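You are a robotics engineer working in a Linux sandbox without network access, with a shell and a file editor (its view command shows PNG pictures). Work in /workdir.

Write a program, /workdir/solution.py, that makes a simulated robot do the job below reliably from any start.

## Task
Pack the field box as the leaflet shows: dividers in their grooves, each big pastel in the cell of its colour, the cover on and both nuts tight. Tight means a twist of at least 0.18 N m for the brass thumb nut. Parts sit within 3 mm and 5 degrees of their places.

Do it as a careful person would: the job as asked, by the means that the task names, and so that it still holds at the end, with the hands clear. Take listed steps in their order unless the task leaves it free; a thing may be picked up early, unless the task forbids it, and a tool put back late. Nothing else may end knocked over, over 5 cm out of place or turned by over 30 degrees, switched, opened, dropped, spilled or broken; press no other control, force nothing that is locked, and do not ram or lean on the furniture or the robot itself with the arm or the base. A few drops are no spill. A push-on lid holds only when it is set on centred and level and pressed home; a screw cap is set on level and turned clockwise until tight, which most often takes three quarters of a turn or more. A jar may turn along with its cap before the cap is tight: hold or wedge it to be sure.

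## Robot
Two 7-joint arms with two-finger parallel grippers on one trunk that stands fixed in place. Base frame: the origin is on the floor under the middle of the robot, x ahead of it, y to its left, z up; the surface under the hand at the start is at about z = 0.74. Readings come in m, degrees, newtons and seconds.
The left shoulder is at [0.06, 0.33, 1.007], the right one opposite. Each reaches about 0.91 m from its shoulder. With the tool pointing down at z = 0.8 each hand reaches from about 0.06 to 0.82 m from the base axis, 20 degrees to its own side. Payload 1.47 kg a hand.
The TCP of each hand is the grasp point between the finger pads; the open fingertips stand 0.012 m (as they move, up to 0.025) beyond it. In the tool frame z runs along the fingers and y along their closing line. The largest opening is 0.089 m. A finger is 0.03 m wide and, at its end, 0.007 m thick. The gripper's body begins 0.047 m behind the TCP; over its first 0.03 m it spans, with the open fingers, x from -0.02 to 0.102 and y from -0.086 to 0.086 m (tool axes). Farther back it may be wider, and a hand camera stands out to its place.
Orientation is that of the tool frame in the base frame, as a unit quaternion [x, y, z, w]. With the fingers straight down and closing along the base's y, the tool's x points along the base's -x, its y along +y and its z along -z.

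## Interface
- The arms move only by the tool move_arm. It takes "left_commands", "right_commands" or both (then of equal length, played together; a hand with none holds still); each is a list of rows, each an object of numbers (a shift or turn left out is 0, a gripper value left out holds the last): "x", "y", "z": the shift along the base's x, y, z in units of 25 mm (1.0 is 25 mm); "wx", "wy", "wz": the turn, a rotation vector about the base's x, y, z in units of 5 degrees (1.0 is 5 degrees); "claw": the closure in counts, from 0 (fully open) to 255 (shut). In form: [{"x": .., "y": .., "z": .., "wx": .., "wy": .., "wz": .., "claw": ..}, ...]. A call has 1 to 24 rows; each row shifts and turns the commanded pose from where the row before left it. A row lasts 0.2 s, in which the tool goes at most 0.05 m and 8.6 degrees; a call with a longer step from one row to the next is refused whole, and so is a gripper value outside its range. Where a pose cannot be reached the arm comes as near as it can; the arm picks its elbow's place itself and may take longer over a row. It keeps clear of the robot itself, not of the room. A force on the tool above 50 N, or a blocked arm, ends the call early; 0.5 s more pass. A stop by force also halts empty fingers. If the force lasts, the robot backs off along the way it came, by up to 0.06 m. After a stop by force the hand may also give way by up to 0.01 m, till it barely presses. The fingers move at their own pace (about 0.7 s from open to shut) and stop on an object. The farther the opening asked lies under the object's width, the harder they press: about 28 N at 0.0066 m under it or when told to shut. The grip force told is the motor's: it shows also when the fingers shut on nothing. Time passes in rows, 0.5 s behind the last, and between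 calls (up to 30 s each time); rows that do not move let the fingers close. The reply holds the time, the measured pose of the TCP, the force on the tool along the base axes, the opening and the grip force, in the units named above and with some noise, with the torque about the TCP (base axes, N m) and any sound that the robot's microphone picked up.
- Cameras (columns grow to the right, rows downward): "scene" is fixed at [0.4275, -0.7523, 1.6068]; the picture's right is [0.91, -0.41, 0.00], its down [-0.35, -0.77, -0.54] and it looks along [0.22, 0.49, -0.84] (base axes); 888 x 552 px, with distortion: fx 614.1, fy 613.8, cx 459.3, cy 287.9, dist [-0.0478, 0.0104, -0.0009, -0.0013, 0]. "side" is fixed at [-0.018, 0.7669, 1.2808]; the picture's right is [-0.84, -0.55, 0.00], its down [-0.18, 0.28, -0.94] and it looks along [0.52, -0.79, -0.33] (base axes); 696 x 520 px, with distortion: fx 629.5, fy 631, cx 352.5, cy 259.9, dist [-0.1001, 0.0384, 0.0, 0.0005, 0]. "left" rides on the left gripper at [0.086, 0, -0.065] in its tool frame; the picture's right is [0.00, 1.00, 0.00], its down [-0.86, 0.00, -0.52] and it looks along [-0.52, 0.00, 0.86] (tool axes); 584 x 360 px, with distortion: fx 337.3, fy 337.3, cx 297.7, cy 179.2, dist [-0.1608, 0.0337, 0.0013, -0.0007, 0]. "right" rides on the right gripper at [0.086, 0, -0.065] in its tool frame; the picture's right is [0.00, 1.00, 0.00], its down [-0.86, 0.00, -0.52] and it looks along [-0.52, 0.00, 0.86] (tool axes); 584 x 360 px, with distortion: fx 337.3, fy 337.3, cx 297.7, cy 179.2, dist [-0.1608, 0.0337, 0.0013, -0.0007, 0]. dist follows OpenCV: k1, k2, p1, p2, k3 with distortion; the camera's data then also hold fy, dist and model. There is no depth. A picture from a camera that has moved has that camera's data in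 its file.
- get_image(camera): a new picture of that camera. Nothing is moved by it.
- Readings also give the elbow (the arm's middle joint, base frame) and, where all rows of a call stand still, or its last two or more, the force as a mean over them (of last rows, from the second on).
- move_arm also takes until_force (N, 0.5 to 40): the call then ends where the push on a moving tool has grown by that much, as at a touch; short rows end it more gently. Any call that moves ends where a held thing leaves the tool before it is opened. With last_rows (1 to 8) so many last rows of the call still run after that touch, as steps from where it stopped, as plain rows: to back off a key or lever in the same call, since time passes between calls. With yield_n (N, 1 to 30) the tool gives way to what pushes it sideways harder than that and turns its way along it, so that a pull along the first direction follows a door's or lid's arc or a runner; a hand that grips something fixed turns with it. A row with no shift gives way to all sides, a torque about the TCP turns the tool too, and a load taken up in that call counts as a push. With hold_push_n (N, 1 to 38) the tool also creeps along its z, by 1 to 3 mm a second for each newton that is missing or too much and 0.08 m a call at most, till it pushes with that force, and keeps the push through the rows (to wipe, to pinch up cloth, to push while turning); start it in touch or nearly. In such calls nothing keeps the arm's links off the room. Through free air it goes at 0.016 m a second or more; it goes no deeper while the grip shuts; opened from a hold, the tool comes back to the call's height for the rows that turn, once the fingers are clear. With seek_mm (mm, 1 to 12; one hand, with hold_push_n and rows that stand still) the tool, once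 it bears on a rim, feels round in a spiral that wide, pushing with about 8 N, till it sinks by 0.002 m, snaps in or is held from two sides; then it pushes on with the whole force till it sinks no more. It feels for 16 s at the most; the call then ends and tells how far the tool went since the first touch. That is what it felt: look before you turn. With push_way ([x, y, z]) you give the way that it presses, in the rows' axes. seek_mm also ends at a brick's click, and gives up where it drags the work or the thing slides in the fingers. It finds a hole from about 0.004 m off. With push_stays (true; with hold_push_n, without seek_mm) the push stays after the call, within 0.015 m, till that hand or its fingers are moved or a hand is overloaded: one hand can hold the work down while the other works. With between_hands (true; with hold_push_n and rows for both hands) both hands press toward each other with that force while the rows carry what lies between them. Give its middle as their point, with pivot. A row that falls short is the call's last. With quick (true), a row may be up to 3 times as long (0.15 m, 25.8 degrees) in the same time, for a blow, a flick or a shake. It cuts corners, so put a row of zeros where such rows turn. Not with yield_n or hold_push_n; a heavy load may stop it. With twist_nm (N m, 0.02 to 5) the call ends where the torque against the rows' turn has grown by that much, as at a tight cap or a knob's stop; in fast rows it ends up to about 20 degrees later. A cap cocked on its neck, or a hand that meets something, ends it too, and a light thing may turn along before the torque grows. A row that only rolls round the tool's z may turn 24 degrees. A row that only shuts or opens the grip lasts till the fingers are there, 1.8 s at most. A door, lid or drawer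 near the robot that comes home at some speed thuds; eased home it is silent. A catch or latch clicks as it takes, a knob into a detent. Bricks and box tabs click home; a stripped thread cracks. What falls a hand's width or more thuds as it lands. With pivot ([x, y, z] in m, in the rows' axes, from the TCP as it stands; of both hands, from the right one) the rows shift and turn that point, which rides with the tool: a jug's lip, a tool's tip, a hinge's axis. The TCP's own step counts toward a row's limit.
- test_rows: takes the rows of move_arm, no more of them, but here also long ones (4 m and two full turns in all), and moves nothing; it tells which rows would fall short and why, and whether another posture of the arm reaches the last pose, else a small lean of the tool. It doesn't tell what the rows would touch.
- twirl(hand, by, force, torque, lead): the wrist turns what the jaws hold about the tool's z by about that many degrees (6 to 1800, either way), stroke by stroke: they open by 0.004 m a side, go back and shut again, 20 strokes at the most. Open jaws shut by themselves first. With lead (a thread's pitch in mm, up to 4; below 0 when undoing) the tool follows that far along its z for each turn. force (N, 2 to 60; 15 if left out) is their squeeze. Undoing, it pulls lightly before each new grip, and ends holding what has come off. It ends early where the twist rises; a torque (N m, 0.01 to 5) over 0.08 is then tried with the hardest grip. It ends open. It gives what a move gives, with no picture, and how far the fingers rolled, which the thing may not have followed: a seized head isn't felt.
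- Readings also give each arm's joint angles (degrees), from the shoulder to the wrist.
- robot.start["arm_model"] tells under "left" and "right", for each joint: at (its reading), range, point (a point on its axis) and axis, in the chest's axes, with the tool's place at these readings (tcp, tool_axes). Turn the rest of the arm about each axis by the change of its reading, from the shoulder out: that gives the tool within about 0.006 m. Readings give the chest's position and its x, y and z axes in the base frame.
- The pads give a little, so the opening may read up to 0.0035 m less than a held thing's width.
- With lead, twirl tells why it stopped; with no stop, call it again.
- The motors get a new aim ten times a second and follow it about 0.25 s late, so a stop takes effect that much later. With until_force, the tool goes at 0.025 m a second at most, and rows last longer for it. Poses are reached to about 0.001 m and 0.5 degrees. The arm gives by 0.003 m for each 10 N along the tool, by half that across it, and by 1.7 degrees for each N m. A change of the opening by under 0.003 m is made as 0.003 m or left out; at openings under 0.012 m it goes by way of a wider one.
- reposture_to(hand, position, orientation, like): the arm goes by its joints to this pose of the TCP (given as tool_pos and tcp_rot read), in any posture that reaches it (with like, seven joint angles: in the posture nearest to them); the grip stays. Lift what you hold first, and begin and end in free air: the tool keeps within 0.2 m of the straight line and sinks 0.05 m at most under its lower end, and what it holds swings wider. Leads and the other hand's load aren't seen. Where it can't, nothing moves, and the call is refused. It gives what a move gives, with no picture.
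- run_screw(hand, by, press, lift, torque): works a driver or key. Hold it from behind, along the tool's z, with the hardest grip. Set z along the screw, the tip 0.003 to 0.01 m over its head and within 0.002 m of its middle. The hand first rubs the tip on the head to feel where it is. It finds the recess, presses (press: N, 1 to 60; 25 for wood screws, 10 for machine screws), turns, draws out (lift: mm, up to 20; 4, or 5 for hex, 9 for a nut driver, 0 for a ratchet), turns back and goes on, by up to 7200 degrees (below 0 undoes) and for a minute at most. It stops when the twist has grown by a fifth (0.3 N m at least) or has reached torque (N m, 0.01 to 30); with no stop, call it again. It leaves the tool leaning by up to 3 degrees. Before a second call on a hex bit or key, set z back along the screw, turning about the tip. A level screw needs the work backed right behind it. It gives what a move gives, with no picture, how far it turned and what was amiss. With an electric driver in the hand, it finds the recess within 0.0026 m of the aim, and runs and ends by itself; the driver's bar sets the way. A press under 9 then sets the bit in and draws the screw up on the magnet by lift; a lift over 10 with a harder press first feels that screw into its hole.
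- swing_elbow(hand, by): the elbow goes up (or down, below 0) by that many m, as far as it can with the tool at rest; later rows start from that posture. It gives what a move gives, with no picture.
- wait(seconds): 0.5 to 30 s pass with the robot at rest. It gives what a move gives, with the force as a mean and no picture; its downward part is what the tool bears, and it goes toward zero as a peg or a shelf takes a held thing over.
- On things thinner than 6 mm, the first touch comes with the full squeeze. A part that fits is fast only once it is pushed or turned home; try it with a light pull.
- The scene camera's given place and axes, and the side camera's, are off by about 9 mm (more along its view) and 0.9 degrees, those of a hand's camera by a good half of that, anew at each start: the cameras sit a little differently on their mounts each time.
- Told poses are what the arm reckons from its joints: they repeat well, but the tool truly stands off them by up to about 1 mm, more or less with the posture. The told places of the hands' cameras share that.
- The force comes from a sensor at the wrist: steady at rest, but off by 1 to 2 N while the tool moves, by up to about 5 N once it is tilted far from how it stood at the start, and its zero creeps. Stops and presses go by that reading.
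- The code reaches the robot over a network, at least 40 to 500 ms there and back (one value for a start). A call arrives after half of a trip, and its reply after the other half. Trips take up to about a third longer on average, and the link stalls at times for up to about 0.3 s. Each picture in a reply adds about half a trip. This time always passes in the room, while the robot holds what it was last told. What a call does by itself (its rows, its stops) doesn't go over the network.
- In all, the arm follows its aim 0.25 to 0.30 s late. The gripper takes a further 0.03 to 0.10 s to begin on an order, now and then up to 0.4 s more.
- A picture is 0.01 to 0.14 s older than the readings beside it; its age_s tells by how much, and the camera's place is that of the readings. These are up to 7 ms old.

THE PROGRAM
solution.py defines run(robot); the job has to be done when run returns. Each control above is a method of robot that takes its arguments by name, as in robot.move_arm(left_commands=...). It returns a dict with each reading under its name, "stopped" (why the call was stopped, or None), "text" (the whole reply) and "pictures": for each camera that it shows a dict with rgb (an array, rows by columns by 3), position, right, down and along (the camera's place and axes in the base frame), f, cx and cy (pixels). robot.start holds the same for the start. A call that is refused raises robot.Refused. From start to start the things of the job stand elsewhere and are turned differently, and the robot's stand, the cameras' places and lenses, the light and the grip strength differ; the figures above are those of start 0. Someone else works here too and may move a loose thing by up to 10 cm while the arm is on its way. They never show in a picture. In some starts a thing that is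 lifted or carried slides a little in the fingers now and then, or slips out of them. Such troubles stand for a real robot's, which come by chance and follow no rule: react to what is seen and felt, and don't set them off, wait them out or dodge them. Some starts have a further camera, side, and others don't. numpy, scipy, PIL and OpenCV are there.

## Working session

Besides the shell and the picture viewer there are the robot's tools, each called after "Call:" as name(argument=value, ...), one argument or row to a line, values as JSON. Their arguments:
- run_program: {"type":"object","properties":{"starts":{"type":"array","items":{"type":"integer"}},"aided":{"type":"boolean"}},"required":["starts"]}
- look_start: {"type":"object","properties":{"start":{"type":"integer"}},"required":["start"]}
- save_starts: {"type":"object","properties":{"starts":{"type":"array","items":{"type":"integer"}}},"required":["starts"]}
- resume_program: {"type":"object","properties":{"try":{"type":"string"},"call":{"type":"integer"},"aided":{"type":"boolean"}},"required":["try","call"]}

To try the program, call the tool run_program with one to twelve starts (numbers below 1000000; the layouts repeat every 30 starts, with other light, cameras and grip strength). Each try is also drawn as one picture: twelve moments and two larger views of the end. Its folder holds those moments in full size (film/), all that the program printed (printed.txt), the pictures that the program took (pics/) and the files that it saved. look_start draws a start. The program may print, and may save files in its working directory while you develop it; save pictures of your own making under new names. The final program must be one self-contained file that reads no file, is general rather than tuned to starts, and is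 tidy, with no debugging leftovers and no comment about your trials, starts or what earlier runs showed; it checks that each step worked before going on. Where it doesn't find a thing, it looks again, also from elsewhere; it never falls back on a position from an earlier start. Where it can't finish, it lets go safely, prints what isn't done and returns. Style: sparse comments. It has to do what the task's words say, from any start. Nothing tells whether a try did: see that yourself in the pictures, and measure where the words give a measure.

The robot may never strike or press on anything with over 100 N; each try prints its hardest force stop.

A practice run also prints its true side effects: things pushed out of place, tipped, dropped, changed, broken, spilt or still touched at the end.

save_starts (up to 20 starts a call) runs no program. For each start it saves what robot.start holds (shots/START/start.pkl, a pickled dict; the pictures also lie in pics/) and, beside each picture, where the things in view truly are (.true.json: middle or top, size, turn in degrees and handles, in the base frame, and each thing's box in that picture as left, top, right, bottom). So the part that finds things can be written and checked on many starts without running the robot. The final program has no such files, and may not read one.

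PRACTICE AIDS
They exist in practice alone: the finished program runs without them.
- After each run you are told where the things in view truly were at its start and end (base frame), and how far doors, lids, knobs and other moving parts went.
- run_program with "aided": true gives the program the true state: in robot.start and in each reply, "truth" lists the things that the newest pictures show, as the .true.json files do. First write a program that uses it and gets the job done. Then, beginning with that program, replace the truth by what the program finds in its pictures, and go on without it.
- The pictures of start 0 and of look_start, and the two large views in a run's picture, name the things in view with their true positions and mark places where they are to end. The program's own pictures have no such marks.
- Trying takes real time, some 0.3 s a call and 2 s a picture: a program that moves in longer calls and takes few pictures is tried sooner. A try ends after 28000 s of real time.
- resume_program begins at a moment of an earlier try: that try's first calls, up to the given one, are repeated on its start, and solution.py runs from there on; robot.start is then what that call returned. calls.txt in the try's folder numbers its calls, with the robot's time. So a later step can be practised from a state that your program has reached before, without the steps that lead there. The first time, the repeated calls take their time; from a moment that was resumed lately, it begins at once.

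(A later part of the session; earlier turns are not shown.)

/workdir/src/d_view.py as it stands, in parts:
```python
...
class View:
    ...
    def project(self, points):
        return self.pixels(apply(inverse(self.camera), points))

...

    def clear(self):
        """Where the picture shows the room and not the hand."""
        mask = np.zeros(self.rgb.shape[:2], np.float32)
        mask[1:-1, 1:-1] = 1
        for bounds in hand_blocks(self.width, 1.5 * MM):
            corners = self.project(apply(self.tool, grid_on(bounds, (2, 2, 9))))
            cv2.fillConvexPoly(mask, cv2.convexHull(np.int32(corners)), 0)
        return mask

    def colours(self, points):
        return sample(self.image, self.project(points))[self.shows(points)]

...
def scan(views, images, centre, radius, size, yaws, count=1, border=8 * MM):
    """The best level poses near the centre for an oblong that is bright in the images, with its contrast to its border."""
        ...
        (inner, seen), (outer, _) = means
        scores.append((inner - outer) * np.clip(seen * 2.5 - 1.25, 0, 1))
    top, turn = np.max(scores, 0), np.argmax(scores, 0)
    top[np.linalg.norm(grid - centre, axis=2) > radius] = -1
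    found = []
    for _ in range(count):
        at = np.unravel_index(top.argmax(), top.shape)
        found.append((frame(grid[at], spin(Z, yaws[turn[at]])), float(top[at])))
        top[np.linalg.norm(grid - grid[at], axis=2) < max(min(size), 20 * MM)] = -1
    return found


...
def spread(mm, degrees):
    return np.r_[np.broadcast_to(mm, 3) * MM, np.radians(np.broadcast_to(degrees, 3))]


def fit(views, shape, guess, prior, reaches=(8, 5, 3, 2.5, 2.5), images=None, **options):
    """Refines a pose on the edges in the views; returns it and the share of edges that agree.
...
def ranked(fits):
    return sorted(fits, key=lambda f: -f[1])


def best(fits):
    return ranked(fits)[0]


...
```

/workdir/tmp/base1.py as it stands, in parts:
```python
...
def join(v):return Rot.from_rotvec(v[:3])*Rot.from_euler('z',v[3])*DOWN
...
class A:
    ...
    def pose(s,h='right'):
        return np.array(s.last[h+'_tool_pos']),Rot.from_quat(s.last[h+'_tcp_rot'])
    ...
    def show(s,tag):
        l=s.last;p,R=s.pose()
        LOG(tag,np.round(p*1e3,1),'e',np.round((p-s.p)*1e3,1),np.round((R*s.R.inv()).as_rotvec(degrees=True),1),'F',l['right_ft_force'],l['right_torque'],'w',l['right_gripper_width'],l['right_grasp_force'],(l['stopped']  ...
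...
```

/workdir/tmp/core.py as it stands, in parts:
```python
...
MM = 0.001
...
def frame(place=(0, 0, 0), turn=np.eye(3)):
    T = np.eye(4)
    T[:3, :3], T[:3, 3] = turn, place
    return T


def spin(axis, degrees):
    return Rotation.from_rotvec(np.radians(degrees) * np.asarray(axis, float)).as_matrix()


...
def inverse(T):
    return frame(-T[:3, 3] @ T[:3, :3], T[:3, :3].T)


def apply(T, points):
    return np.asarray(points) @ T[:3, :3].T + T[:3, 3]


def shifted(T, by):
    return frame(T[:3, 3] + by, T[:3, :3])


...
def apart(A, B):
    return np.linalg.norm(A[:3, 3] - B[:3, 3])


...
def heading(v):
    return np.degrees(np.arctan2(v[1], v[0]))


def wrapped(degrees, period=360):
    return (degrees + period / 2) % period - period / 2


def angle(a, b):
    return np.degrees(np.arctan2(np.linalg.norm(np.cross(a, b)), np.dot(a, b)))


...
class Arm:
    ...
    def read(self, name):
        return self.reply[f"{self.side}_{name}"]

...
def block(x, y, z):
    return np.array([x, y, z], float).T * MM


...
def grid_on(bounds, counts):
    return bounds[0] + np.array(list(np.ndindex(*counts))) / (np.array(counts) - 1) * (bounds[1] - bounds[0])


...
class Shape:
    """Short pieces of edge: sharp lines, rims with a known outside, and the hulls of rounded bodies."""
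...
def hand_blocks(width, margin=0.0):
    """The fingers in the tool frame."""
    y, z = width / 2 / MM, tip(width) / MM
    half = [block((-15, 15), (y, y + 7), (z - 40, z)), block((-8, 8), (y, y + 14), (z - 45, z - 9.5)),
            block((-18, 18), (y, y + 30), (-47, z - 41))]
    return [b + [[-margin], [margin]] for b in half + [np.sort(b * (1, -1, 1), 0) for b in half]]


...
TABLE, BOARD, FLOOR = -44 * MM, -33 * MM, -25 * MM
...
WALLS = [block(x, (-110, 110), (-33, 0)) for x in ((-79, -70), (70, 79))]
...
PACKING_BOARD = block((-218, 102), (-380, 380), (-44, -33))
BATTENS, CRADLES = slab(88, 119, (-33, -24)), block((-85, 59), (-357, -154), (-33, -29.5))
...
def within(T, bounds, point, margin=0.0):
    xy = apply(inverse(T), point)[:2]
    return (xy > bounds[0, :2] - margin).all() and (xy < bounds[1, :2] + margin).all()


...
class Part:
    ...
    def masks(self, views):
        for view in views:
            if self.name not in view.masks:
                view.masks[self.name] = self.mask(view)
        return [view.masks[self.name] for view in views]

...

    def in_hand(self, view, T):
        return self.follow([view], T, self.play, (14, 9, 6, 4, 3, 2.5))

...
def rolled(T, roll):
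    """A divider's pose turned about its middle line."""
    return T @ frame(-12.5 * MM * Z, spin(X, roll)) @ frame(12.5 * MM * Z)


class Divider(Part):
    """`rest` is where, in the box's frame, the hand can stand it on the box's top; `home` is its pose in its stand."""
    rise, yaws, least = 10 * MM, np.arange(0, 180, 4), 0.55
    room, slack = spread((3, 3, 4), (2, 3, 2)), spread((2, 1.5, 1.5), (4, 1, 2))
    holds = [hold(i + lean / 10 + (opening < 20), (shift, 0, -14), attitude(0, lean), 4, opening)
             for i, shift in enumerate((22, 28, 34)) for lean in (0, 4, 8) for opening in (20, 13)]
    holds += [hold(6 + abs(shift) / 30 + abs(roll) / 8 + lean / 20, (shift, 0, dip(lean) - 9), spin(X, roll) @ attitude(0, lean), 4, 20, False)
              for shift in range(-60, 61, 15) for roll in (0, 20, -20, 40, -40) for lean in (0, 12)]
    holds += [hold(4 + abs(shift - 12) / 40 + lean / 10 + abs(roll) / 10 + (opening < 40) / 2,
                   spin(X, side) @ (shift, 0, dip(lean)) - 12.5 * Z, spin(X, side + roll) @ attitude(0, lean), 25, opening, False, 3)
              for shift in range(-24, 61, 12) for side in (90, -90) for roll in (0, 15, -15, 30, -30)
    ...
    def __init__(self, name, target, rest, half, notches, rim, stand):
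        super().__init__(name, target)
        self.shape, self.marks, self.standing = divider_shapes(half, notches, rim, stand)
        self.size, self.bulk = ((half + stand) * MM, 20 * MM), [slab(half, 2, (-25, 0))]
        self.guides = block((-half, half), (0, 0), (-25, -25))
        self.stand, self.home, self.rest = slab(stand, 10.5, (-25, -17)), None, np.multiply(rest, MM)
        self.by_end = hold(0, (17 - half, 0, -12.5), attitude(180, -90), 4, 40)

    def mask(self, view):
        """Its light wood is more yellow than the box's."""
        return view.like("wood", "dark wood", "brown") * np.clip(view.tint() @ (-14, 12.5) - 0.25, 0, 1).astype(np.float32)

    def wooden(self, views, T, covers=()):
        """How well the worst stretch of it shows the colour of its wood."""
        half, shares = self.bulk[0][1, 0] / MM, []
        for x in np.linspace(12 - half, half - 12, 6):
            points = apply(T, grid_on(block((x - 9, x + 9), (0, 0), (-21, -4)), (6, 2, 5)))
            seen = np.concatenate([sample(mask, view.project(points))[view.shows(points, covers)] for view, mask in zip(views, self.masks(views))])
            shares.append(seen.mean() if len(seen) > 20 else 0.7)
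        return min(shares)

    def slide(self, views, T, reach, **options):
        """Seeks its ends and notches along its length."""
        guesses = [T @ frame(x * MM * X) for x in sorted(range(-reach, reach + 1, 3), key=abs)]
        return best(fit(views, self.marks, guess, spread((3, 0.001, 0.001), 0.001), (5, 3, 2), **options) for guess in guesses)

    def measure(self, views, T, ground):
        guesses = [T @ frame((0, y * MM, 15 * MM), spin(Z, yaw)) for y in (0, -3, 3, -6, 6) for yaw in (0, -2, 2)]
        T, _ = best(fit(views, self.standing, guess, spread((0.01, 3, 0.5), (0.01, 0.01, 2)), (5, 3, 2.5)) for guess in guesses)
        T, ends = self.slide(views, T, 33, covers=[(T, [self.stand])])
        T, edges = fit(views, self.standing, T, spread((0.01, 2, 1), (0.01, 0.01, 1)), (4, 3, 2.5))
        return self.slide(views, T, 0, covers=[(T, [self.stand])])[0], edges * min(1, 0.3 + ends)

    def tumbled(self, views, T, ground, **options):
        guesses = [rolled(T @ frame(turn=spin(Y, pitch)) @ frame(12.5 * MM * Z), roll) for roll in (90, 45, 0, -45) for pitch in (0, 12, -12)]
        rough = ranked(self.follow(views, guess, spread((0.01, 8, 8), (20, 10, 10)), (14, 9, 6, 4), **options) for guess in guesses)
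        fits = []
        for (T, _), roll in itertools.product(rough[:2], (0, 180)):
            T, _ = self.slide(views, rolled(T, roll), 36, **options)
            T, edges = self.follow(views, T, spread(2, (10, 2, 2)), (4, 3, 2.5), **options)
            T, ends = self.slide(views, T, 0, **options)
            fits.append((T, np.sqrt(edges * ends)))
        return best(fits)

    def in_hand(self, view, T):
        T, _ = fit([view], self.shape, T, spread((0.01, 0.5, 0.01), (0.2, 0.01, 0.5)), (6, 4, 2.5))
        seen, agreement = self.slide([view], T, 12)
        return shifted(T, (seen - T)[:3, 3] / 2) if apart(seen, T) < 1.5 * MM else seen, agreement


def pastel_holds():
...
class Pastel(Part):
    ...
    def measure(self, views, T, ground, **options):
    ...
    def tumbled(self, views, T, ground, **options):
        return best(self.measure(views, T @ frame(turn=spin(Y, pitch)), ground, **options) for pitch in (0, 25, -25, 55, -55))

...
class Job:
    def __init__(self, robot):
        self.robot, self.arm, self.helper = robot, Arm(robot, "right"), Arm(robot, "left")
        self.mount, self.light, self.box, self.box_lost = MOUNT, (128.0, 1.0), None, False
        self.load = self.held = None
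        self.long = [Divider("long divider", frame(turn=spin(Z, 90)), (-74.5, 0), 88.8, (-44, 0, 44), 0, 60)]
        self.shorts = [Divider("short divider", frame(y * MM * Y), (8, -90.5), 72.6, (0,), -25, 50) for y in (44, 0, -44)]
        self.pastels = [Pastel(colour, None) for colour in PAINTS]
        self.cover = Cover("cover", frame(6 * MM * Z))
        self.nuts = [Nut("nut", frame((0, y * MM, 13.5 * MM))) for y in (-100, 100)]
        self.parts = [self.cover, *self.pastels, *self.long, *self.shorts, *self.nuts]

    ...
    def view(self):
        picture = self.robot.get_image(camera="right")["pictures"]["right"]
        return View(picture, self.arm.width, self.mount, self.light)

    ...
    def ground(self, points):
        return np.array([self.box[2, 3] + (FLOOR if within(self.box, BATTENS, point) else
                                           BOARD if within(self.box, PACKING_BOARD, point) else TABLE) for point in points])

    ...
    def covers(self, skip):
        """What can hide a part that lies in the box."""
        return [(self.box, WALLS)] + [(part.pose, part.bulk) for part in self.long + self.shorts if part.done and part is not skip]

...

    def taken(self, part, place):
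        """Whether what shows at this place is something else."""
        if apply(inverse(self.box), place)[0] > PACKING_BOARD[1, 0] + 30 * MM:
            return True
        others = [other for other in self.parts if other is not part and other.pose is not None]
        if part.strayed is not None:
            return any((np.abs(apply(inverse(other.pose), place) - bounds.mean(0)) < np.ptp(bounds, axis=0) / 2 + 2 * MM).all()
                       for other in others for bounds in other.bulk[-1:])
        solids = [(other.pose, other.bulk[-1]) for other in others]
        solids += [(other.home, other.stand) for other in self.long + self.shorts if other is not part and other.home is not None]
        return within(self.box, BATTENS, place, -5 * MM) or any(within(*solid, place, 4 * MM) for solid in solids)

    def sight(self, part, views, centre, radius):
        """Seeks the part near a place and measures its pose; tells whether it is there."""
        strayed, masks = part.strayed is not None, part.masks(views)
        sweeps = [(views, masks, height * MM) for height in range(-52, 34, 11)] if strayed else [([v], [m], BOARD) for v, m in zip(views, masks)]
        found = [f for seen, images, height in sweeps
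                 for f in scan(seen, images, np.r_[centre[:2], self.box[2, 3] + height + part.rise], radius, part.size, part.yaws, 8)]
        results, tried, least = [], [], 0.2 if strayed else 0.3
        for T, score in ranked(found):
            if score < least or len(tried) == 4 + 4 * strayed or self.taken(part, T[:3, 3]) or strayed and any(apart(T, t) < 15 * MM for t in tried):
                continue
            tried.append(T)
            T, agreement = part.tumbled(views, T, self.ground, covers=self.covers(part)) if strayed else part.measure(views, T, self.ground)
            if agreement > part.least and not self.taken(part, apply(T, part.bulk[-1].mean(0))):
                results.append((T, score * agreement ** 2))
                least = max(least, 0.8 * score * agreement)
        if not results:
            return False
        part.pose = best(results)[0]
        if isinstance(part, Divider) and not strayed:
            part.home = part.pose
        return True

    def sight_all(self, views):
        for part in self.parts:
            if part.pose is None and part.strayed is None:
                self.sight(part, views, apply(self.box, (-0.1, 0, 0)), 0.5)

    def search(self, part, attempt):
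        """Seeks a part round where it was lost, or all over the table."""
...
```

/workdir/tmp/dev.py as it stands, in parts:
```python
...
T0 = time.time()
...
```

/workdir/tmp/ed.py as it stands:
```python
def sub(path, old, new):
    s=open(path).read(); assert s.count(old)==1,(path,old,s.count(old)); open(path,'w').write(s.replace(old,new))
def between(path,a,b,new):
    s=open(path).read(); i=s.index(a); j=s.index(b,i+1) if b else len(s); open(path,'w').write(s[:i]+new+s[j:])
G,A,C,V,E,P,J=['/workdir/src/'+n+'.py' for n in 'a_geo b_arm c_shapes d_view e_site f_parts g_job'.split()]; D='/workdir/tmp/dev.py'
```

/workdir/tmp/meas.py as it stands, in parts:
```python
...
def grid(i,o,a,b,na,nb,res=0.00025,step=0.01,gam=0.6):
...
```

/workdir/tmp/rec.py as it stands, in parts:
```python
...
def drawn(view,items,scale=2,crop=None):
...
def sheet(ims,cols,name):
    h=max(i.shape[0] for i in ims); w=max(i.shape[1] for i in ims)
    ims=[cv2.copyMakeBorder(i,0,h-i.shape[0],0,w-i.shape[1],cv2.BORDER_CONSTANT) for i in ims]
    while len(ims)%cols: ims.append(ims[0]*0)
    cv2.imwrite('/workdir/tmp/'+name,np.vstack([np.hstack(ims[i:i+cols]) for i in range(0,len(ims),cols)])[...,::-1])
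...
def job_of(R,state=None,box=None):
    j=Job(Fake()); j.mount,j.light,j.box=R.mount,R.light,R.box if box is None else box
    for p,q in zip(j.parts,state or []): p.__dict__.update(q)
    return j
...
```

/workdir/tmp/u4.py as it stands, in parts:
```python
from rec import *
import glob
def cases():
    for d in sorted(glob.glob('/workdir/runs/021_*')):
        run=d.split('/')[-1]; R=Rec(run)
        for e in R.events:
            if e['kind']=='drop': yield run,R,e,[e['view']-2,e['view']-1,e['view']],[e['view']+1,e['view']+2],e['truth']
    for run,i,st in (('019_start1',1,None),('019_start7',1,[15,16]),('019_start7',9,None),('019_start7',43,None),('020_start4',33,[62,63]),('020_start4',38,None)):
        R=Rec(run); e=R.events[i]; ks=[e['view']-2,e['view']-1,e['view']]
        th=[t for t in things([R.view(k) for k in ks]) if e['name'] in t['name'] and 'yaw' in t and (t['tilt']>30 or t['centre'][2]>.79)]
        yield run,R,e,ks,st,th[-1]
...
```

View /workdir/tmp/a.png

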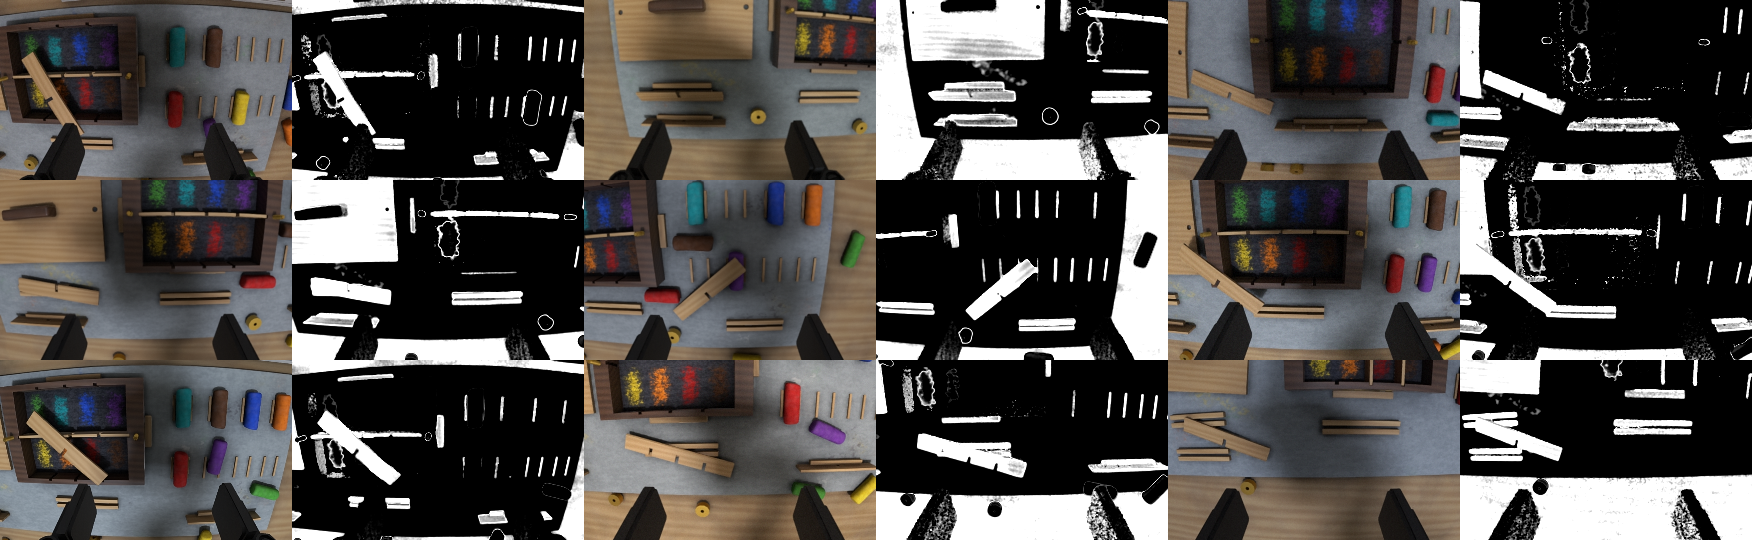

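```bash
cd /workdir/tmp; cat > e4.py <<'E'
from ed import *
between(P,'''        """Its light wood is more yellow''','    def wooden','''        """Its light wood differs from the box's by its hue."""
        tint = view.tint()
        hue, depth = np.degrees(np.arctan2(tint[..., 1], tint[..., 0])), np.linalg.norm(tint, axis=2)
        return (np.clip(2.2 - np.abs(hue - 58.5) / 4.5, 0, 1) * np.clip(4.2 - np.abs(depth - 0.6) * 10, 0, 1)).astype(np.float32)

''')
between(P,'    def tumbled(self, views, T, ground, **options):\n        guesses = [rolled','    def in_hand(self, view, T):\n        T, _ = fit([view], self.shape, T, spread((0.01, 0.5','''    def tumbled(self, views, T, ground, **options):
        rough = []
        for roll, pitch in itertools.product((90, 45, 0, -45), (0, 14, -14)):
            guess = rolled(T @ frame(turn=spin(Y, pitch)) @ frame(12.5 * MM * Z), roll)
            guess, _ = fit(views, self.hull, guess, spread(8, (20, 10, 10)), (16, 10, 6), self.masks(views), **options)
            rough.append(fit(views, self.shape, guess, spread((0.01, 4, 4), (15, 5, 5)), (7, 5, 3), **options))
        poses = [self.slide(views, rolled(T, roll), 24, **options)[0] for T, _ in ranked(rough)[:2] for roll in (0, 180)]
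        if self.home is not None and within(self.home, self.stand, T[:3, 3], 10 * MM):
            poses.append(self.measure(views, shifted(self.home, -15 * MM * Z), ground)[0])
        return best(self.refine(views, T, **options) for T in poses)

    def refine(self, views, T, **options):
        T, edges = fit(views, self.shape, T, spread(2, (6, 2, 2)), (4, 3, 2.5), **options)
        T, ends = self.slide(views, T, 0, **options)
        return T, np.sqrt(edges * ends) * min(1, self.wooden(views, T, **options) / 0.75)

''')
sub(P,'''        self.guides = block((-half''','''        self.hull = Shape(rounds=[grid_on(self.bulk[0], (2, 2, 2)) / MM])
        self.guides = block((-half''')
sub(J,'''        """What can hide a part that lies in the box."""
        return [(self.box, WALLS)] + [(part.pose, part.bulk) for part in self.long + self.shorts if part.done and part is not skip]''',
'''        """What can hide a part."""
        dividers = self.long + self.shorts
        return ([(self.box, WALLS)] + [(part.pose, part.bulk) for part in dividers if part.done and part is not skip]
                + [(part.home, part.battens) for part in dividers if part.home is not None and isinstance(skip, Divider)])''')
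sub(P,'''        self.by_end =''','''        self.battens = [block((-stand, stand), y, (-25, -17)) for y in ((-10.5, -3), (3, 10.5))]
        self.by_end =''')
E
python e4.py; cat > u5.py <<'E'
from u4 import *
import time, multiprocessing as mp
C=list(cases())
def E(T,t):
    if T is None: return 'None'
    d=(apply(T,-.0125*Z)-t['centre'])*1e3
    return '(%4.1f %4.1f %4.1f y%4.1f t%4.0f)'%(*d,wrapped(heading(T[:3,0])-t['yaw'],180),angle(T[:3,2],Z)-t['tilt'])
def one(n):
    run,R,e,ks,st,t=C[n]
    j=job_of(R,e['state'],e['box']); p=j.parts[e['part']]; p.pose=None; log=[]
    old=p.tumbled
    def tum(*a,**k):
        T,q=old(*a,**k); log.append((T,q)); return T,q
    p.tumbled=tum
    def summ():
        near=lambda T: np.linalg.norm(apply(T,-.0125*Z)-t['centre'])<.008
        s='n%d good %.2f bad %.2f'%(len(log),max([q for T,q in log if near(T)],default=0),max([q for T,q in log if not near(T) and not j.taken(p,apply(T,-.0125*Z))],default=0)); log.clear(); return s
    t0=time.process_time()
    ok=j.sight(p,[R.view(k) for k in ks],e['centre'],.17)
    s='%2d %s t%3d %s %s %.0fs'%(n,run[9:],t['tilt'],E(p.pose,t),summ(),time.process_time()-t0)
    if st:
        t0=time.process_time()
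        if p.pose is None: p.pose=e['T']
        ok=j.sight(p,[R.view(k) for k in st],p.pose[:3,3],.03)
        s+=' | %s %s %.0fs'%(E(p.pose if ok else None,t),summ(),time.process_time()-t0)
    return s
if __name__=='__main__':
    cv2.setNumThreads(1)
    ns=[int(a) for a in sys.argv[1:]] or range(len(C))
    for s in mp.Pool(2).imap(one,ns): print(s,flush=True)
E
export OMP_NUM_THREADS=1 OPENBLAS_NUM_THREADS=1; time python u5.py
```

```text
 0 11 t  0 ( 0.9 -0.2  1.2 y-0.2 t   1) n8 good 0.86 bad 0.00 16s | ( 0.5 -0.1 -0.4 y-0.2 t   1) n4 good 0.86 bad 0.06 6s
 1 11 t  0 ( 0.2 -0.6 -0.1 y 0.2 t   0) n8 good 0.82 bad 0.77 17s | (-0.1 -0.4  0.1 y 0.1 t   1) n3 good 0.87 bad 0.13 5s
 2 11 t  0 (-0.1 -0.2 -0.2 y-0.0 t   1) n8 good 0.87 bad 0.00 17s | ( 0.0 -0.3 -0.5 y-0.0 t   0) n2 good 0.88 bad 0.00 4s
 3 12 t 90 ( 0.5 -0.2 -0.8 y-0.3 t  -1) n8 good 0.85 bad 0.17 14s | ( 0.4 -0.3 -0.3 y-0.2 t  -3) n6 good 0.68 bad 0.00 7s
 4 13 t  0 ( 0.2 -0.3  0.7 y-0.4 t   1) n8 good 0.80 bad 0.00 16s | (-0.3 -0.4  0.1 y-0.4 t   1) n3 good 0.84 bad 0.00 5s
 5 13 t  0 (-0.1  0.1  0.3 y 0.2 t   0) n8 good 0.84 bad 0.67 16s | (-0.5  0.0  0.1 y 0.1 t   1) n4 good 0.86 bad 0.05 6s
 6 13 t  0 (-0.3  0.1  1.0 y-0.2 t   1) n8 good 0.87 bad 0.20 17s | (-0.5  0.1 -0.2 y-0.2 t   0) n2 good 0.85 bad 0.00 4s
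 7 14 t  5 (-0.2  0.4 -1.5 y 0.1 t   1) n8 good 0.84 bad 0.00 16s | ( 0.2  0.4 -0.8 y-0.1 t  -1) n5 good 0.85 bad 0.00 7s
 8 14 t  0 (-0.0 -0.4  0.0 y 0.0 t   1) n8 good 0.76 bad 0.00 19s | ( 0.1  0.0 -0.3 y-0.0 t   1) n3 good 0.81 bad 0.00 5s
 9 14 t  7 ( 0.6  0.4 -2.5 y 0.1 t  -3) n8 good 0.82 bad 0.48 17s | (-0.0  0.5 -0.8 y 0.1 t   1) n6 good 0.83 bad 0.11 8s
10 15 t131 None n8 good 0.00 bad 0.00 15s | ( 1.9  0.8 -15.6 y-0.0 t  33) n8 good 0.59 bad 0.69 11s
11 16 t  0 (-0.5  1.1 -1.3 y-0.3 t   2) n8 good 0.75 bad 0.00 23s | ( 0.2  0.9 -0.1 y-0.2 t   1) n3 good 0.82 bad 0.00 6s
12 16 t 90 ( 0.7  1.0 -2.1 y-0.5 t  -2) n8 good 0.80 bad 0.59 15s | ( 0.9  0.0 -1.1 y-0.3 t  -2) n2 good 0.80 bad 0.00 4s
13 16 t 58 ( 0.7  0.9 -0.5 y 0.2 t  -2) n8 good 0.87 bad 0.70 14s | ( 0.4  1.0 -1.0 y 0.1 t  -2) n4 good 0.84 bad 0.49 6s
14 16 t 88 None n8 good 0.00 bad 0.00 15s | (-0.1  0.5 -0.7 y-0.1 t  -2) n8 good 0.72 bad 0.43 9s
15 17 t 90 (-0.1 -1.9 -1.4 y-0.5 t  -1) n8 good 0.85 bad 0.11 15s | (-0.1 -2.1 -1.5 y-0.5 t  -2) n3 good 0.73 bad 0.00 5s
16 18 t  8 ( 0.2 -0.4 -1.2 y-0.1 t  -0) n8 good 0.90 bad 0.00 19s | ( 0.0 -0.3 -0.7 y-0.1 t   0) n2 good 0.88 bad 0.00 4s
17 18 t 78 ( 0.4  0.3 -0.5 y 0.4 t  -2) n8 good 0.76 bad 0.16 15s | ( 0.0  0.2 -0.6 y 0.5 t  -2) n8 good 0.73 bad 0.28 9s
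18 4 t  0 (-0.8  0.0 -1.2 y-0.0 t   5) n8 good 0.79 bad 0.00 18s | ( 0.6  0.3  0.4 y-0.1 t   1) n3 good 0.91 bad 0.00 5s
19 4 t 58 ( 0.1  0.2  1.9 y-0.5 t  -7) n8 good 0.76 bad 0.43 15s | ( 0.1  0.0  0.7 y-0.3 t  -2) n6 good 0.79 bad 0.08 7s
20 6 t 90 (-0.4 -0.0 -1.0 y-0.5 t  -3) n8 good 0.80 bad 0.13 15s | (-0.5 -0.1 -1.3 y-0.5 t  -2) n7 good 0.80 bad 0.42 9s
21 6 t 98 None n8 good 0.00 bad 0.54 15s | (-0.2  0.0 -1.5 y-0.2 t  -3) n5 good 0.75 bad 0.21 7s
22 8 t 90 None n8 good 0.00 bad 0.53 13s | (-0.5 -0.5 -1.4 y 0.1 t  -3) n6 good 0.73 bad 0.45 7s
23 9 t 91 (-0.1 -0.5 -0.5 y-0.3 t  -1) n8 good 0.84 bad 0.45 15s | (-0.3 -0.4 -0.9 y-0.4 t  -3) n5 good 0.76 bad 0.35 7s
24 1 t 90 ( 0.4 -0.3 -1.2 y-0.4 t  -4) n8 good 0.86 bad 0.00 24s
25 7 t101 (-0.8  0.6 -1.3 y 0.4 t   0) n8 good 0.87 bad 0.35 24s | (-0.9  0.5 -1.3 y 0.3 t  -2) n8 good 0.75 bad 0.31 14s
26 7 t  1 None n8 good 0.00 bad 0.41 14s
27 7 t 90 (13.8 56.2  9.6 y 3.8 t -88) n8 good 0.84 bad 0.87 14s
28 4 t 90 ( 0.3 -0.8  0.1 y-0.3 t  -0) n8 good 0.80 bad 0.00 16s | ( 0.5 -0.5 -0.0 y-0.3 t  -2) n3 good 0.82 bad 0.31 5s
29 4 t 83 ( 0.9 -0.6 -0.0 y-0.1 t  -2) n8 good 0.78 bad 0.21 15s
real	5m38.419s
user	11m5.728s
sys	0m2.656s
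```

```bash
cd /workdir/tmp; cat > u6.py <<'E'
from u5 import *
def dbg(n):
    run,R,e,ks,st,t=C[n]
    j=job_of(R,e['state'],e['box']); p=j.parts[e['part']]; p.pose=None; out=['%d %s %s'%(n,run,t)]
    old=p.tumbled; Ts=[]
    def tum(v,T0,*a,**k):
        T,q=old(v,T0,*a,**k); out.append('   from %s -> %s %.2f w%.2f taken %s'%(np.int32((T0[:3,3]-t['centre'])*1e3),E(T,t),q,p.wooden(v,T,**k),j.taken(p,apply(T,-.0125*Z)))); Ts.append((T,q)); return T,q
    p.tumbled=tum
    vs=[R.view(k) for k in (st if STEREO else ks)]
    j.sight(p,vs,e['T'][:3,3] if STEREO else e['centre'],.03 if STEREO else .17)
    return '\n'.join(out),[cv2.resize(drawn(v,[(p.shape,best(Ts)[0],(0,255,0))],1),None,fx=.75,fy=.75,interpolation=cv2.INTER_AREA) for v in (vs*2)[:3]]
STEREO=sys.argv[1]=='s'
if __name__=='__main__':
    cv2.setNumThreads(1); ims=[]
    for s,im in mp.Pool(2).imap(dbg,[int(a) for a in sys.argv[2:]]): print(s); ims+=im
    sheet(ims,3,'a.png')
E
export OMP_NUM_THREADS=1 OPENBLAS_NUM_THREADS=1; python u6.py w 10 14 21 22 26 1 | cut -c1-120
```

```text
10 021_start15 {'name': 'short divider', 'centre': [0.601, 0.064, 0.761], 'size': [0.146, 0.004, 0.025], 'yaw': -90.0, '
   from [-39   4  13] -> (-44.6 -3.6  0.3 y 0.4 t-121) 0.77 w0.95 taken True
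   from [-37 -16  13] -> (-44.5 -3.6  0.4 y 0.3 t-121) 0.77 w0.95 taken True
   from [-52   5 -19] -> (-44.6 -3.6  0.2 y 0.2 t-121) 0.77 w0.95 taken True
   from [-52 -15 -19] -> (-44.6 -3.6  0.2 y 0.1 t-121) 0.77 w0.94 taken True
   from [-52  26 -19] -> (-49.5 -2.9 -7.2 y 3.6 t-121) 0.53 w0.99 taken True
   from [-39  25  13] -> (-44.5 -3.6  0.4 y 0.1 t-121) 0.77 w0.94 taken True
   from [-52 -36 -19] -> (-44.5 -48.2  0.0 y 0.2 t-121) 0.00 w0.00 taken True
   from [-28 -12  35] -> (-44.5 -3.6  0.4 y 0.2 t-121) 0.77 w0.95 taken True
14 021_start16 {'name': 'short divider', 'centre': [0.613, -0.074, 0.756], 'size': [0.146, 0.004, 0.025], 'yaw': -162.0,
   from [  -8 -150   18] -> (-15.3 -142.2  5.6 y71.8 t -74) 0.74 w0.84 taken True
   from [  -8 -103   18] -> (-16.6 -110.0  5.7 y71.8 t -80) 0.73 w0.91 taken True
   from [  -8 -124   18] -> (-16.5 -110.0  5.6 y71.9 t -80) 0.72 w0.91 taken True
   from [ -22 -100  -14] -> (-16.7 -109.9  5.6 y71.7 t -81) 0.73 w0.91 taken True
   from [37 22  7] -> (39.1 37.4 -3.9 y49.6 t  -1) 0.74 w1.00 taken True
   from [ -22 -157  -14] -> (-17.3 -142.6  4.8 y72.6 t -82) 0.75 w0.90 taken True
   from [  -8 -171   18] -> (-17.8 -170.0  5.2 y71.5 t  89) 0.00 w0.00 taken True
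   from [49 29 29] -> (39.1 37.4 -3.8 y49.6 t  -1) 0.74 w1.00 taken True
21 021_start6 {'name': 'short divider', 'centre': [0.635, -0.379, 0.765], 'size': [0.146, 0.004, 0.025], 'yaw': -48.0, '
   from [-37 181 -12] -> (-39.5 192.4 -16.5 y-39.3 t  18) 0.08 w0.12 taken False
   from [-25 169   9] -> (-34.0 192.8 -4.7 y-44.9 t -24) 0.00 w0.00 taken False
   from [-13 156  31] -> (-12.0 142.8 33.2 y-36.2 t -30) 0.10 w0.19 taken False
   from [-75 -89 -23] -> (-77.8 -113.3 -30.6 y-50.7 t   7) 0.00 w0.01 taken False
   from [-67 -74 -12] -> (-65.5 -103.8 -2.4 y-42.0 t -93) 0.00 w0.00 taken False
   from [-18 183  20] -> (-30.1 192.0 10.8 y-42.4 t -81) 0.00 w0.00 taken False
   from [-37 160 -12] -> (-38.0 138.9 -21.3 y-44.7 t -41) 0.00 w0.00 taken False
   from [-25 190   9] -> (-32.4 191.7 10.9 y-41.4 t -72) 0.54 w0.70 taken False
22 021_start8 {'name': 'short divider', 'centre': [0.665, -0.106, 0.787], 'size': [0.146, 0.004, 0.025], 'yaw': -128.0, 
   from [-68 -93 -33] -> (-70.3 -99.1 -40.3 y38.2 t  54) 0.06 w0.08 taken False
   from [-56 -90 -11] -> (-75.6 -106.5 -40.6 y38.0 t -87) 0.00 w0.00 taken False
   from [175 -93 -33] -> (177.3 -74.2 -39.0 y36.1 t  84) 0.49 w1.00 taken False
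   from [ -68 -114  -33] -> (-72.9 -103.8 -42.9 y39.0 t  69) 0.00 w0.00 taken False
   from [175 -72 -33] -> (176.4 -73.5 -37.1 y39.0 t  85) 0.53 w1.00 taken False
   from [-100   56   32] -> (-102.5 44.8 35.8 y36.9 t  42) 0.45 w0.64 taken False
   from [163 -91 -11] -> (163.1 -79.9 -13.5 y36.0 t  86) 0.50 w1.00 taken False
   from [-68 -72 -33] -> (-74.2 -86.9 -38.3 y36.3 t  53) 0.10 w0.16 taken False
26 019_start7 {'name': 'short divider', 'centre': [0.626, -0.19, 0.797], 'size': [0.146, 0.004, 0.025], 'yaw': 180.0, 't
   from [-79 -61 -43] -> (-81.4 -47.1 -52.8 y-88.5 t 129) 0.23 w0.35 taken False
   from [-68 -49 -21] -> (-78.5 -46.8 -45.7 y-89.3 t 112) 0.28 w0.44 taken False
   from [-68 -70 -21] -> (-78.7 -46.8 -46.1 y-89.0 t 112) 0.28 w0.43 taken False
   from [-80 -38 -43] -> (-84.8 -46.4 -50.5 y-89.4 t   5) 0.23 w0.41 taken False
   from [-79 -82 -43] -> (-78.2 -73.2 -45.9 y-89.9 t 114) 0.00 w0.00 taken False
   from [-151   82  -21] -> (-160.0 70.5 -22.1 y-80.4 t  52) 0.41 w1.00 taken False
   from [-142   75  -10] -> (-137.0 93.2 -0.6 y81.7 t 131) 0.39 w0.76 taken False
   from [-68 -28 -21] -> (-77.3 -46.4 -45.3 y-89.4 t 112) 0.25 w0.45 taken False
1 021_start11 {'name': 'short divider', 'centre': [0.555, 0.06, 0.763], 'size': [0.146, 0.004, 0.025], 'yaw': -90.0, 'ti
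   from [ 0 -7 -9] -> ( 0.2 -0.6 -0.1 y 0.2 t   0) 0.82 w1.00 taken False
   from [ 0 13 -9] -> ( 0.2 -0.5 -0.1 y 0.1 t   0) 0.82 w1.00 taken False
   from [ 58   4 -20] -> (58.1  0.1 -0.2 y-0.1 t   3) 0.86 w1.00 taken True
   from [ 5 -7 12] -> ( 0.2 -0.6 -0.1 y 0.2 t   0) 0.82 w1.00 taken False
   from [ 5 13 12] -> ( 0.2 -0.6 -0.1 y 0.2 t   0) 0.82 w1.00 taken False
   from [ 58 -16 -20] -> (57.1 -0.0 -15.8 y 0.9 t  17) 0.77 w0.94 taken False
   from [ -3  28 -20] -> ( 0.2 -0.6 -0.1 y 0.2 t   0) 0.82 w1.00 taken False
   from [ 58  25 -20] -> (61.0 -0.6 -20.2 y-0.1 t  16) 0.61 w0.72 taken False
```

View /workdir/tmp/a.png

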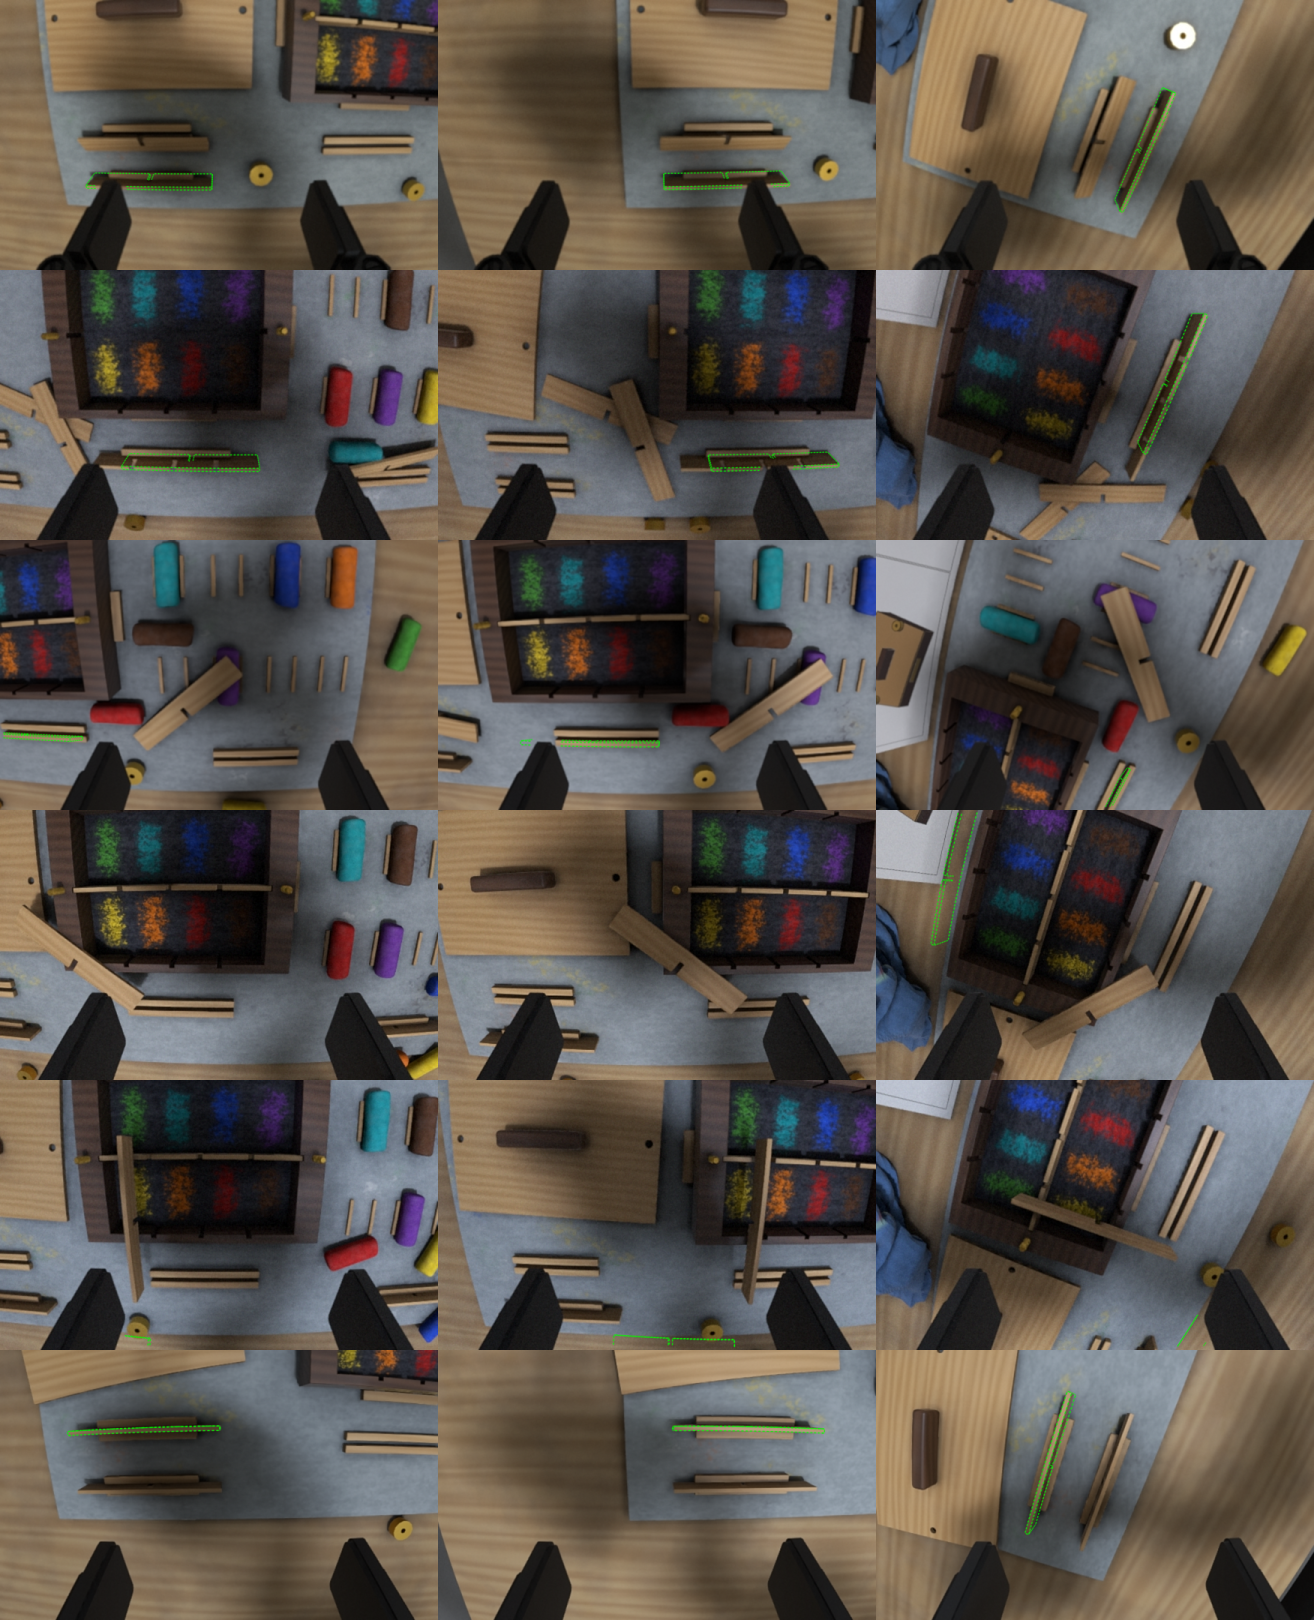

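```bash
cd /workdir/tmp; cat > e5.py <<'E'
from ed import *
between(V,'    def clear(self):','    def colours','''    def covered(self, solids):
        """Where in the picture these blocks, each with its pose, would show."""
        mask = np.zeros(self.rgb.shape[:2], np.float32)
        for T, bounds in solids:
            cv2.fillConvexPoly(mask, cv2.convexHull(np.int32(self.project(apply(T, grid_on(bounds, (4, 4, 4)))))), 1)
        return mask

    def clear(self):
        """Where the picture shows the room and not the hand."""
        return np.pad(1 - self.covered((self.tool, bounds) for bounds in hand_blocks(self.width, 1.5 * MM))[1:-1, 1:-1], 1)

''')
between(J,'    def taken(','    def sight_all','''    def taken(self, part, place):
        """Whether what shows at this place is something else."""
        local = apply(inverse(self.box), place)
        if local[0] > PACKING_BOARD[1, 0] + 30 * MM:
            return True
        solids = [(other.pose, other.bulk[-1]) for other in self.parts if other is not part and other.pose is not None]
        if part.strayed is not None:
            return any((np.abs(apply(inverse(T), place) - bounds.mean(0)) < np.ptp(bounds, axis=0) / 2 + 2 * MM).all() for T, bounds in solids)
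        solids += [(other.home, other.stand) for other in self.dividers if other is not part and other.home is not None]
        return within(self.box, BATTENS, place, -5 * MM) or any(within(*solid, place, 4 * MM) for solid in solids)

    def sunken(self, part, T):
        corners = apply(T, grid_on(part.bulk[0], (2, 2, 2)))
        return corners[:, 2].mean() < self.ground(corners).min() - 2 * MM

    def unexplained(self, part, view):
        """The mask of a divider's wood with the table and the known wooden things dimmed."""
        known = [solid for other in [self.cover, *self.dividers] if other is not part for solid in other.solids()]
        known += [(other.home, other.stand) for other in self.dividers if other.home is not None]
        new = view.covered([(self.box, PACKING_BOARD)]) * (1 - view.covered(known))
        return part.masks([view])[0] * (0.3 + 0.7 * new)

    def candidates(self, part, views, centre, radius):
        """Rough poses where something like the part shows, the likeliest first."""
        masks, sweeps = part.masks(views), []
        if part.strayed is None:
            sweeps = [([view], [mask], BOARD) for view, mask in zip(views, masks)]
        elif isinstance(part, Divider):
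            masks = [self.unexplained(part, view) for view in views]
        found = []
        for seen, images, height in sweeps or [(views, masks, height * MM) for height in range(-52, 34, 11)]:
            found += scan(seen, images, np.r_[centre[:2], self.box[2, 3] + height + part.rise], radius, part.size, part.yaws, 8)
        return [(T, score) for T, score in ranked(found) if not self.taken(part, T[:3, 3])]

    def sight(self, part, views, centre, radius):
        """Seeks the part near a place and measures its pose; tells whether it is there."""
        strayed = part.strayed is not None
        measure = functools.partial(part.tumbled, covers=self.covers(part)) if strayed else part.measure
        results, tried, least = [], [], 0.15 if strayed else 0.3
        for T, score in self.candidates(part, views, centre, radius):
            if score < least or len(tried) == 4 + 4 * strayed:
                break
            if strayed and any(apart(T, other) < 15 * MM for other in tried):
                continue
            tried.append(T)
            T, agreement = measure(views, T, self.ground)
            if agreement > part.least and not self.taken(part, apply(T, part.bulk[-1].mean(0))) and not self.sunken(part, T):
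                results.append((T, score * agreement ** 4))
                least = max(least, 0.8 * score * agreement)
        if not results:
            return False
        part.pose = best(results)[0]
        if isinstance(part, Divider) and not strayed:
            part.home = part.pose
        return True

''')
s=open(J).read().replace('        dividers = self.long + self.shorts\n','').replace('for part in dividers','for part in self.dividers').replace('self.long + self.shorts','self.dividers').replace('(self.dividers) * (x','self.dividers * (x')
s=s.replace("        self.parts = [self.cover, *self.pastels, *self.long, *self.shorts, *self.nuts]","        self.dividers = self.long + self.shorts\n        self.parts = [self.cover, *self.pastels, *self.dividers, *self.nuts]")
open(J,'w').write(s)
sub(V,'''        top[np.linalg.norm(grid - grid[at], axis=2) < max(min(size), 20 * MM)] = -1''','''        near = np.maximum(np.array(size) * 0.4, 20 * MM)
        top[(np.abs(apply(inverse(found[-1][0]), grid))[..., :2] < near).all(2)] = -1''')
sub(P,'10 * MM, np.arange(0, 180, 4), 0.55','10 * MM, np.arange(0, 180, 4), 0.58')
E
python e5.py; export OMP_NUM_THREADS=1 OPENBLAS_NUM_THREADS=1; time python u5.py
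```

```text
 0 11 t  0 ( 0.9 -0.2  1.2 y-0.2 t   1) n8 good 0.86 bad 0.61 17s | ( 0.5 -0.1 -0.4 y-0.2 t   1) n4 good 0.86 bad 0.01 7s
 1 11 t  0 ( 0.2 -0.6 -0.1 y 0.2 t   0) n8 good 0.82 bad 0.64 19s | (-0.1 -0.4  0.1 y 0.1 t   1) n4 good 0.86 bad 0.13 7s
 2 11 t  0 (-0.1 -0.2 -0.2 y-0.0 t   1) n8 good 0.87 bad 0.42 18s | (-0.0 -0.3 -0.5 y-0.0 t   0) n3 good 0.88 bad 0.00 6s
 3 12 t 90 ( 0.5 -0.2 -0.8 y-0.3 t  -1) n5 good 0.85 bad 0.00 13s | ( 0.4 -0.3 -0.3 y-0.2 t  -3) n4 good 0.68 bad 0.46 6s
 4 13 t  0 ( 0.2 -0.3  0.7 y-0.4 t   1) n8 good 0.80 bad 0.69 17s | (-0.3 -0.4  0.1 y-0.4 t   1) n4 good 0.84 bad 0.36 7s
 5 13 t  0 (-0.1  0.1  0.3 y 0.2 t   0) n8 good 0.84 bad 0.59 19s | (-0.5  0.0  0.1 y 0.1 t   1) n4 good 0.86 bad 0.00 7s
 6 13 t  0 (-0.3  0.1  1.0 y-0.2 t   1) n8 good 0.86 bad 0.00 19s | (-0.3  0.1 -0.2 y-0.2 t   0) n3 good 0.85 bad 0.00 6s
 7 14 t  5 (-0.2  0.4 -1.5 y 0.1 t   1) n8 good 0.84 bad 0.66 17s | ( 0.2  0.4 -0.8 y-0.1 t  -1) n3 good 0.85 bad 0.00 6s
 8 14 t  0 ( 0.0 -0.4  0.1 y 0.0 t   1) n8 good 0.75 bad 0.00 19s | ( 0.1  0.0 -0.3 y-0.0 t   1) n4 good 0.81 bad 0.00 7s
 9 14 t  7 ( 0.6  0.4 -2.5 y 0.1 t  -3) n8 good 0.82 bad 0.69 18s | (-0.8  0.5 -0.6 y 0.1 t   4) n5 good 0.77 bad 0.00 8s
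10 15 t131 ( 1.8  0.2 -0.9 y-0.3 t  -7) n8 good 0.69 bad 0.64 19s | ( 1.1  0.4 -2.5 y 0.1 t  -8) n6 good 0.59 bad 0.38 9s
11 16 t  0 (-0.5  1.1 -1.3 y-0.3 t   2) n8 good 0.75 bad 0.69 20s | ( 0.2  0.9 -0.1 y-0.2 t   1) n5 good 0.82 bad 0.23 10s
12 16 t 90 ( 0.7  1.0 -2.1 y-0.5 t  -2) n4 good 0.80 bad 0.44 11s | ( 0.9  0.0 -1.1 y-0.3 t  -2) n3 good 0.80 bad 0.00 5s
13 16 t 58 ( 0.7  0.9 -0.5 y 0.2 t  -2) n5 good 0.87 bad 0.21 13s | ( 0.4  1.0 -1.0 y 0.1 t  -2) n2 good 0.84 bad 0.00 4s
14 16 t 88 (-0.2  0.7 -1.4 y-0.0 t  -3) n8 good 0.82 bad 0.37 16s | (-0.1  0.5 -0.7 y-0.1 t  -2) n6 good 0.72 bad 0.43 8s
15 17 t 90 (-0.1 -1.9 -1.4 y-0.5 t  -1) n6 good 0.85 bad 0.36 14s | (-0.1 -2.1 -1.5 y-0.5 t  -2) n2 good 0.73 bad 0.00 4s
16 18 t  8 ( 1.6 -0.5 -1.6 y-0.0 t  -7) n8 good 0.75 bad 0.00 18s | ( 0.9 -0.3 -0.9 y-0.0 t  -4) n4 good 0.80 bad 0.00 7s
17 18 t 78 ( 0.4  0.3 -0.5 y 0.4 t  -2) n6 good 0.77 bad 0.56 14s | ( 0.1  0.2 -0.6 y 0.5 t  -2) n2 good 0.72 bad 0.46 4s
18 4 t  0 (-108.7 -10.5 -23.0 y 0.2 t  34) n8 good 0.79 bad 0.79 17s | None n0 good 0.00 bad 0.00 2s
19 4 t 58 ( 0.1  0.2  1.9 y-0.5 t  -7) n5 good 0.76 bad 0.20 12s | ( 0.1  0.0  0.7 y-0.3 t  -2) n4 good 0.79 bad 0.08 6s
20 6 t 90 (-0.4 -0.0 -1.0 y-0.5 t  -3) n8 good 0.80 bad 0.61 17s | (-0.5 -0.1 -1.3 y-0.5 t  -2) n4 good 0.79 bad 0.00 7s
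21 6 t 98 (-0.1  0.1 -2.0 y-0.2 t  -1) n4 good 0.84 bad 0.00 11s | (-0.2  0.0 -1.5 y-0.2 t  -3) n3 good 0.75 bad 0.00 5s
22 8 t 90 (-0.3 -0.4 -0.7 y-0.0 t  -1) n7 good 0.79 bad 0.62 14s | (-0.5 -0.5 -1.4 y 0.1 t  -3) n3 good 0.73 bad 0.27 5s
23 9 t 91 (-0.1 -0.5 -0.5 y-0.3 t  -1) n5 good 0.84 bad 0.30 12s | (-0.3 -0.4 -0.9 y-0.4 t  -3) n2 good 0.76 bad 0.35 4s
24 1 t 90 ( 0.4 -0.3 -1.2 y-0.4 t  -4) n8 good 0.86 bad 0.68 21s
25 7 t101 (-0.8  0.6 -1.3 y 0.4 t   0) n8 good 0.87 bad 0.38 21s | (-0.9  0.5 -1.3 y 0.3 t  -2) n6 good 0.75 bad 0.29 10s
26 7 t  1 (-0.1  0.1 -0.7 y-0.2 t   0) n8 good 0.87 bad 0.61 14s
27 7 t 90 (13.8 56.2  9.6 y 3.8 t -88) n8 good 0.84 bad 0.87 15s
28 4 t 90 ( 0.3 -0.8  0.1 y-0.3 t  -0) n5 good 0.80 bad 0.23 11s | ( 0.5 -0.5 -0.0 y-0.3 t  -2) n1 good 0.82 bad 0.00 3s
29 4 t 83 ( 0.9 -0.6 -0.0 y-0.1 t  -2) n7 good 0.78 bad 0.60 15s
real	5m30.205s
user	10m39.557s
sys	0m2.530s
```

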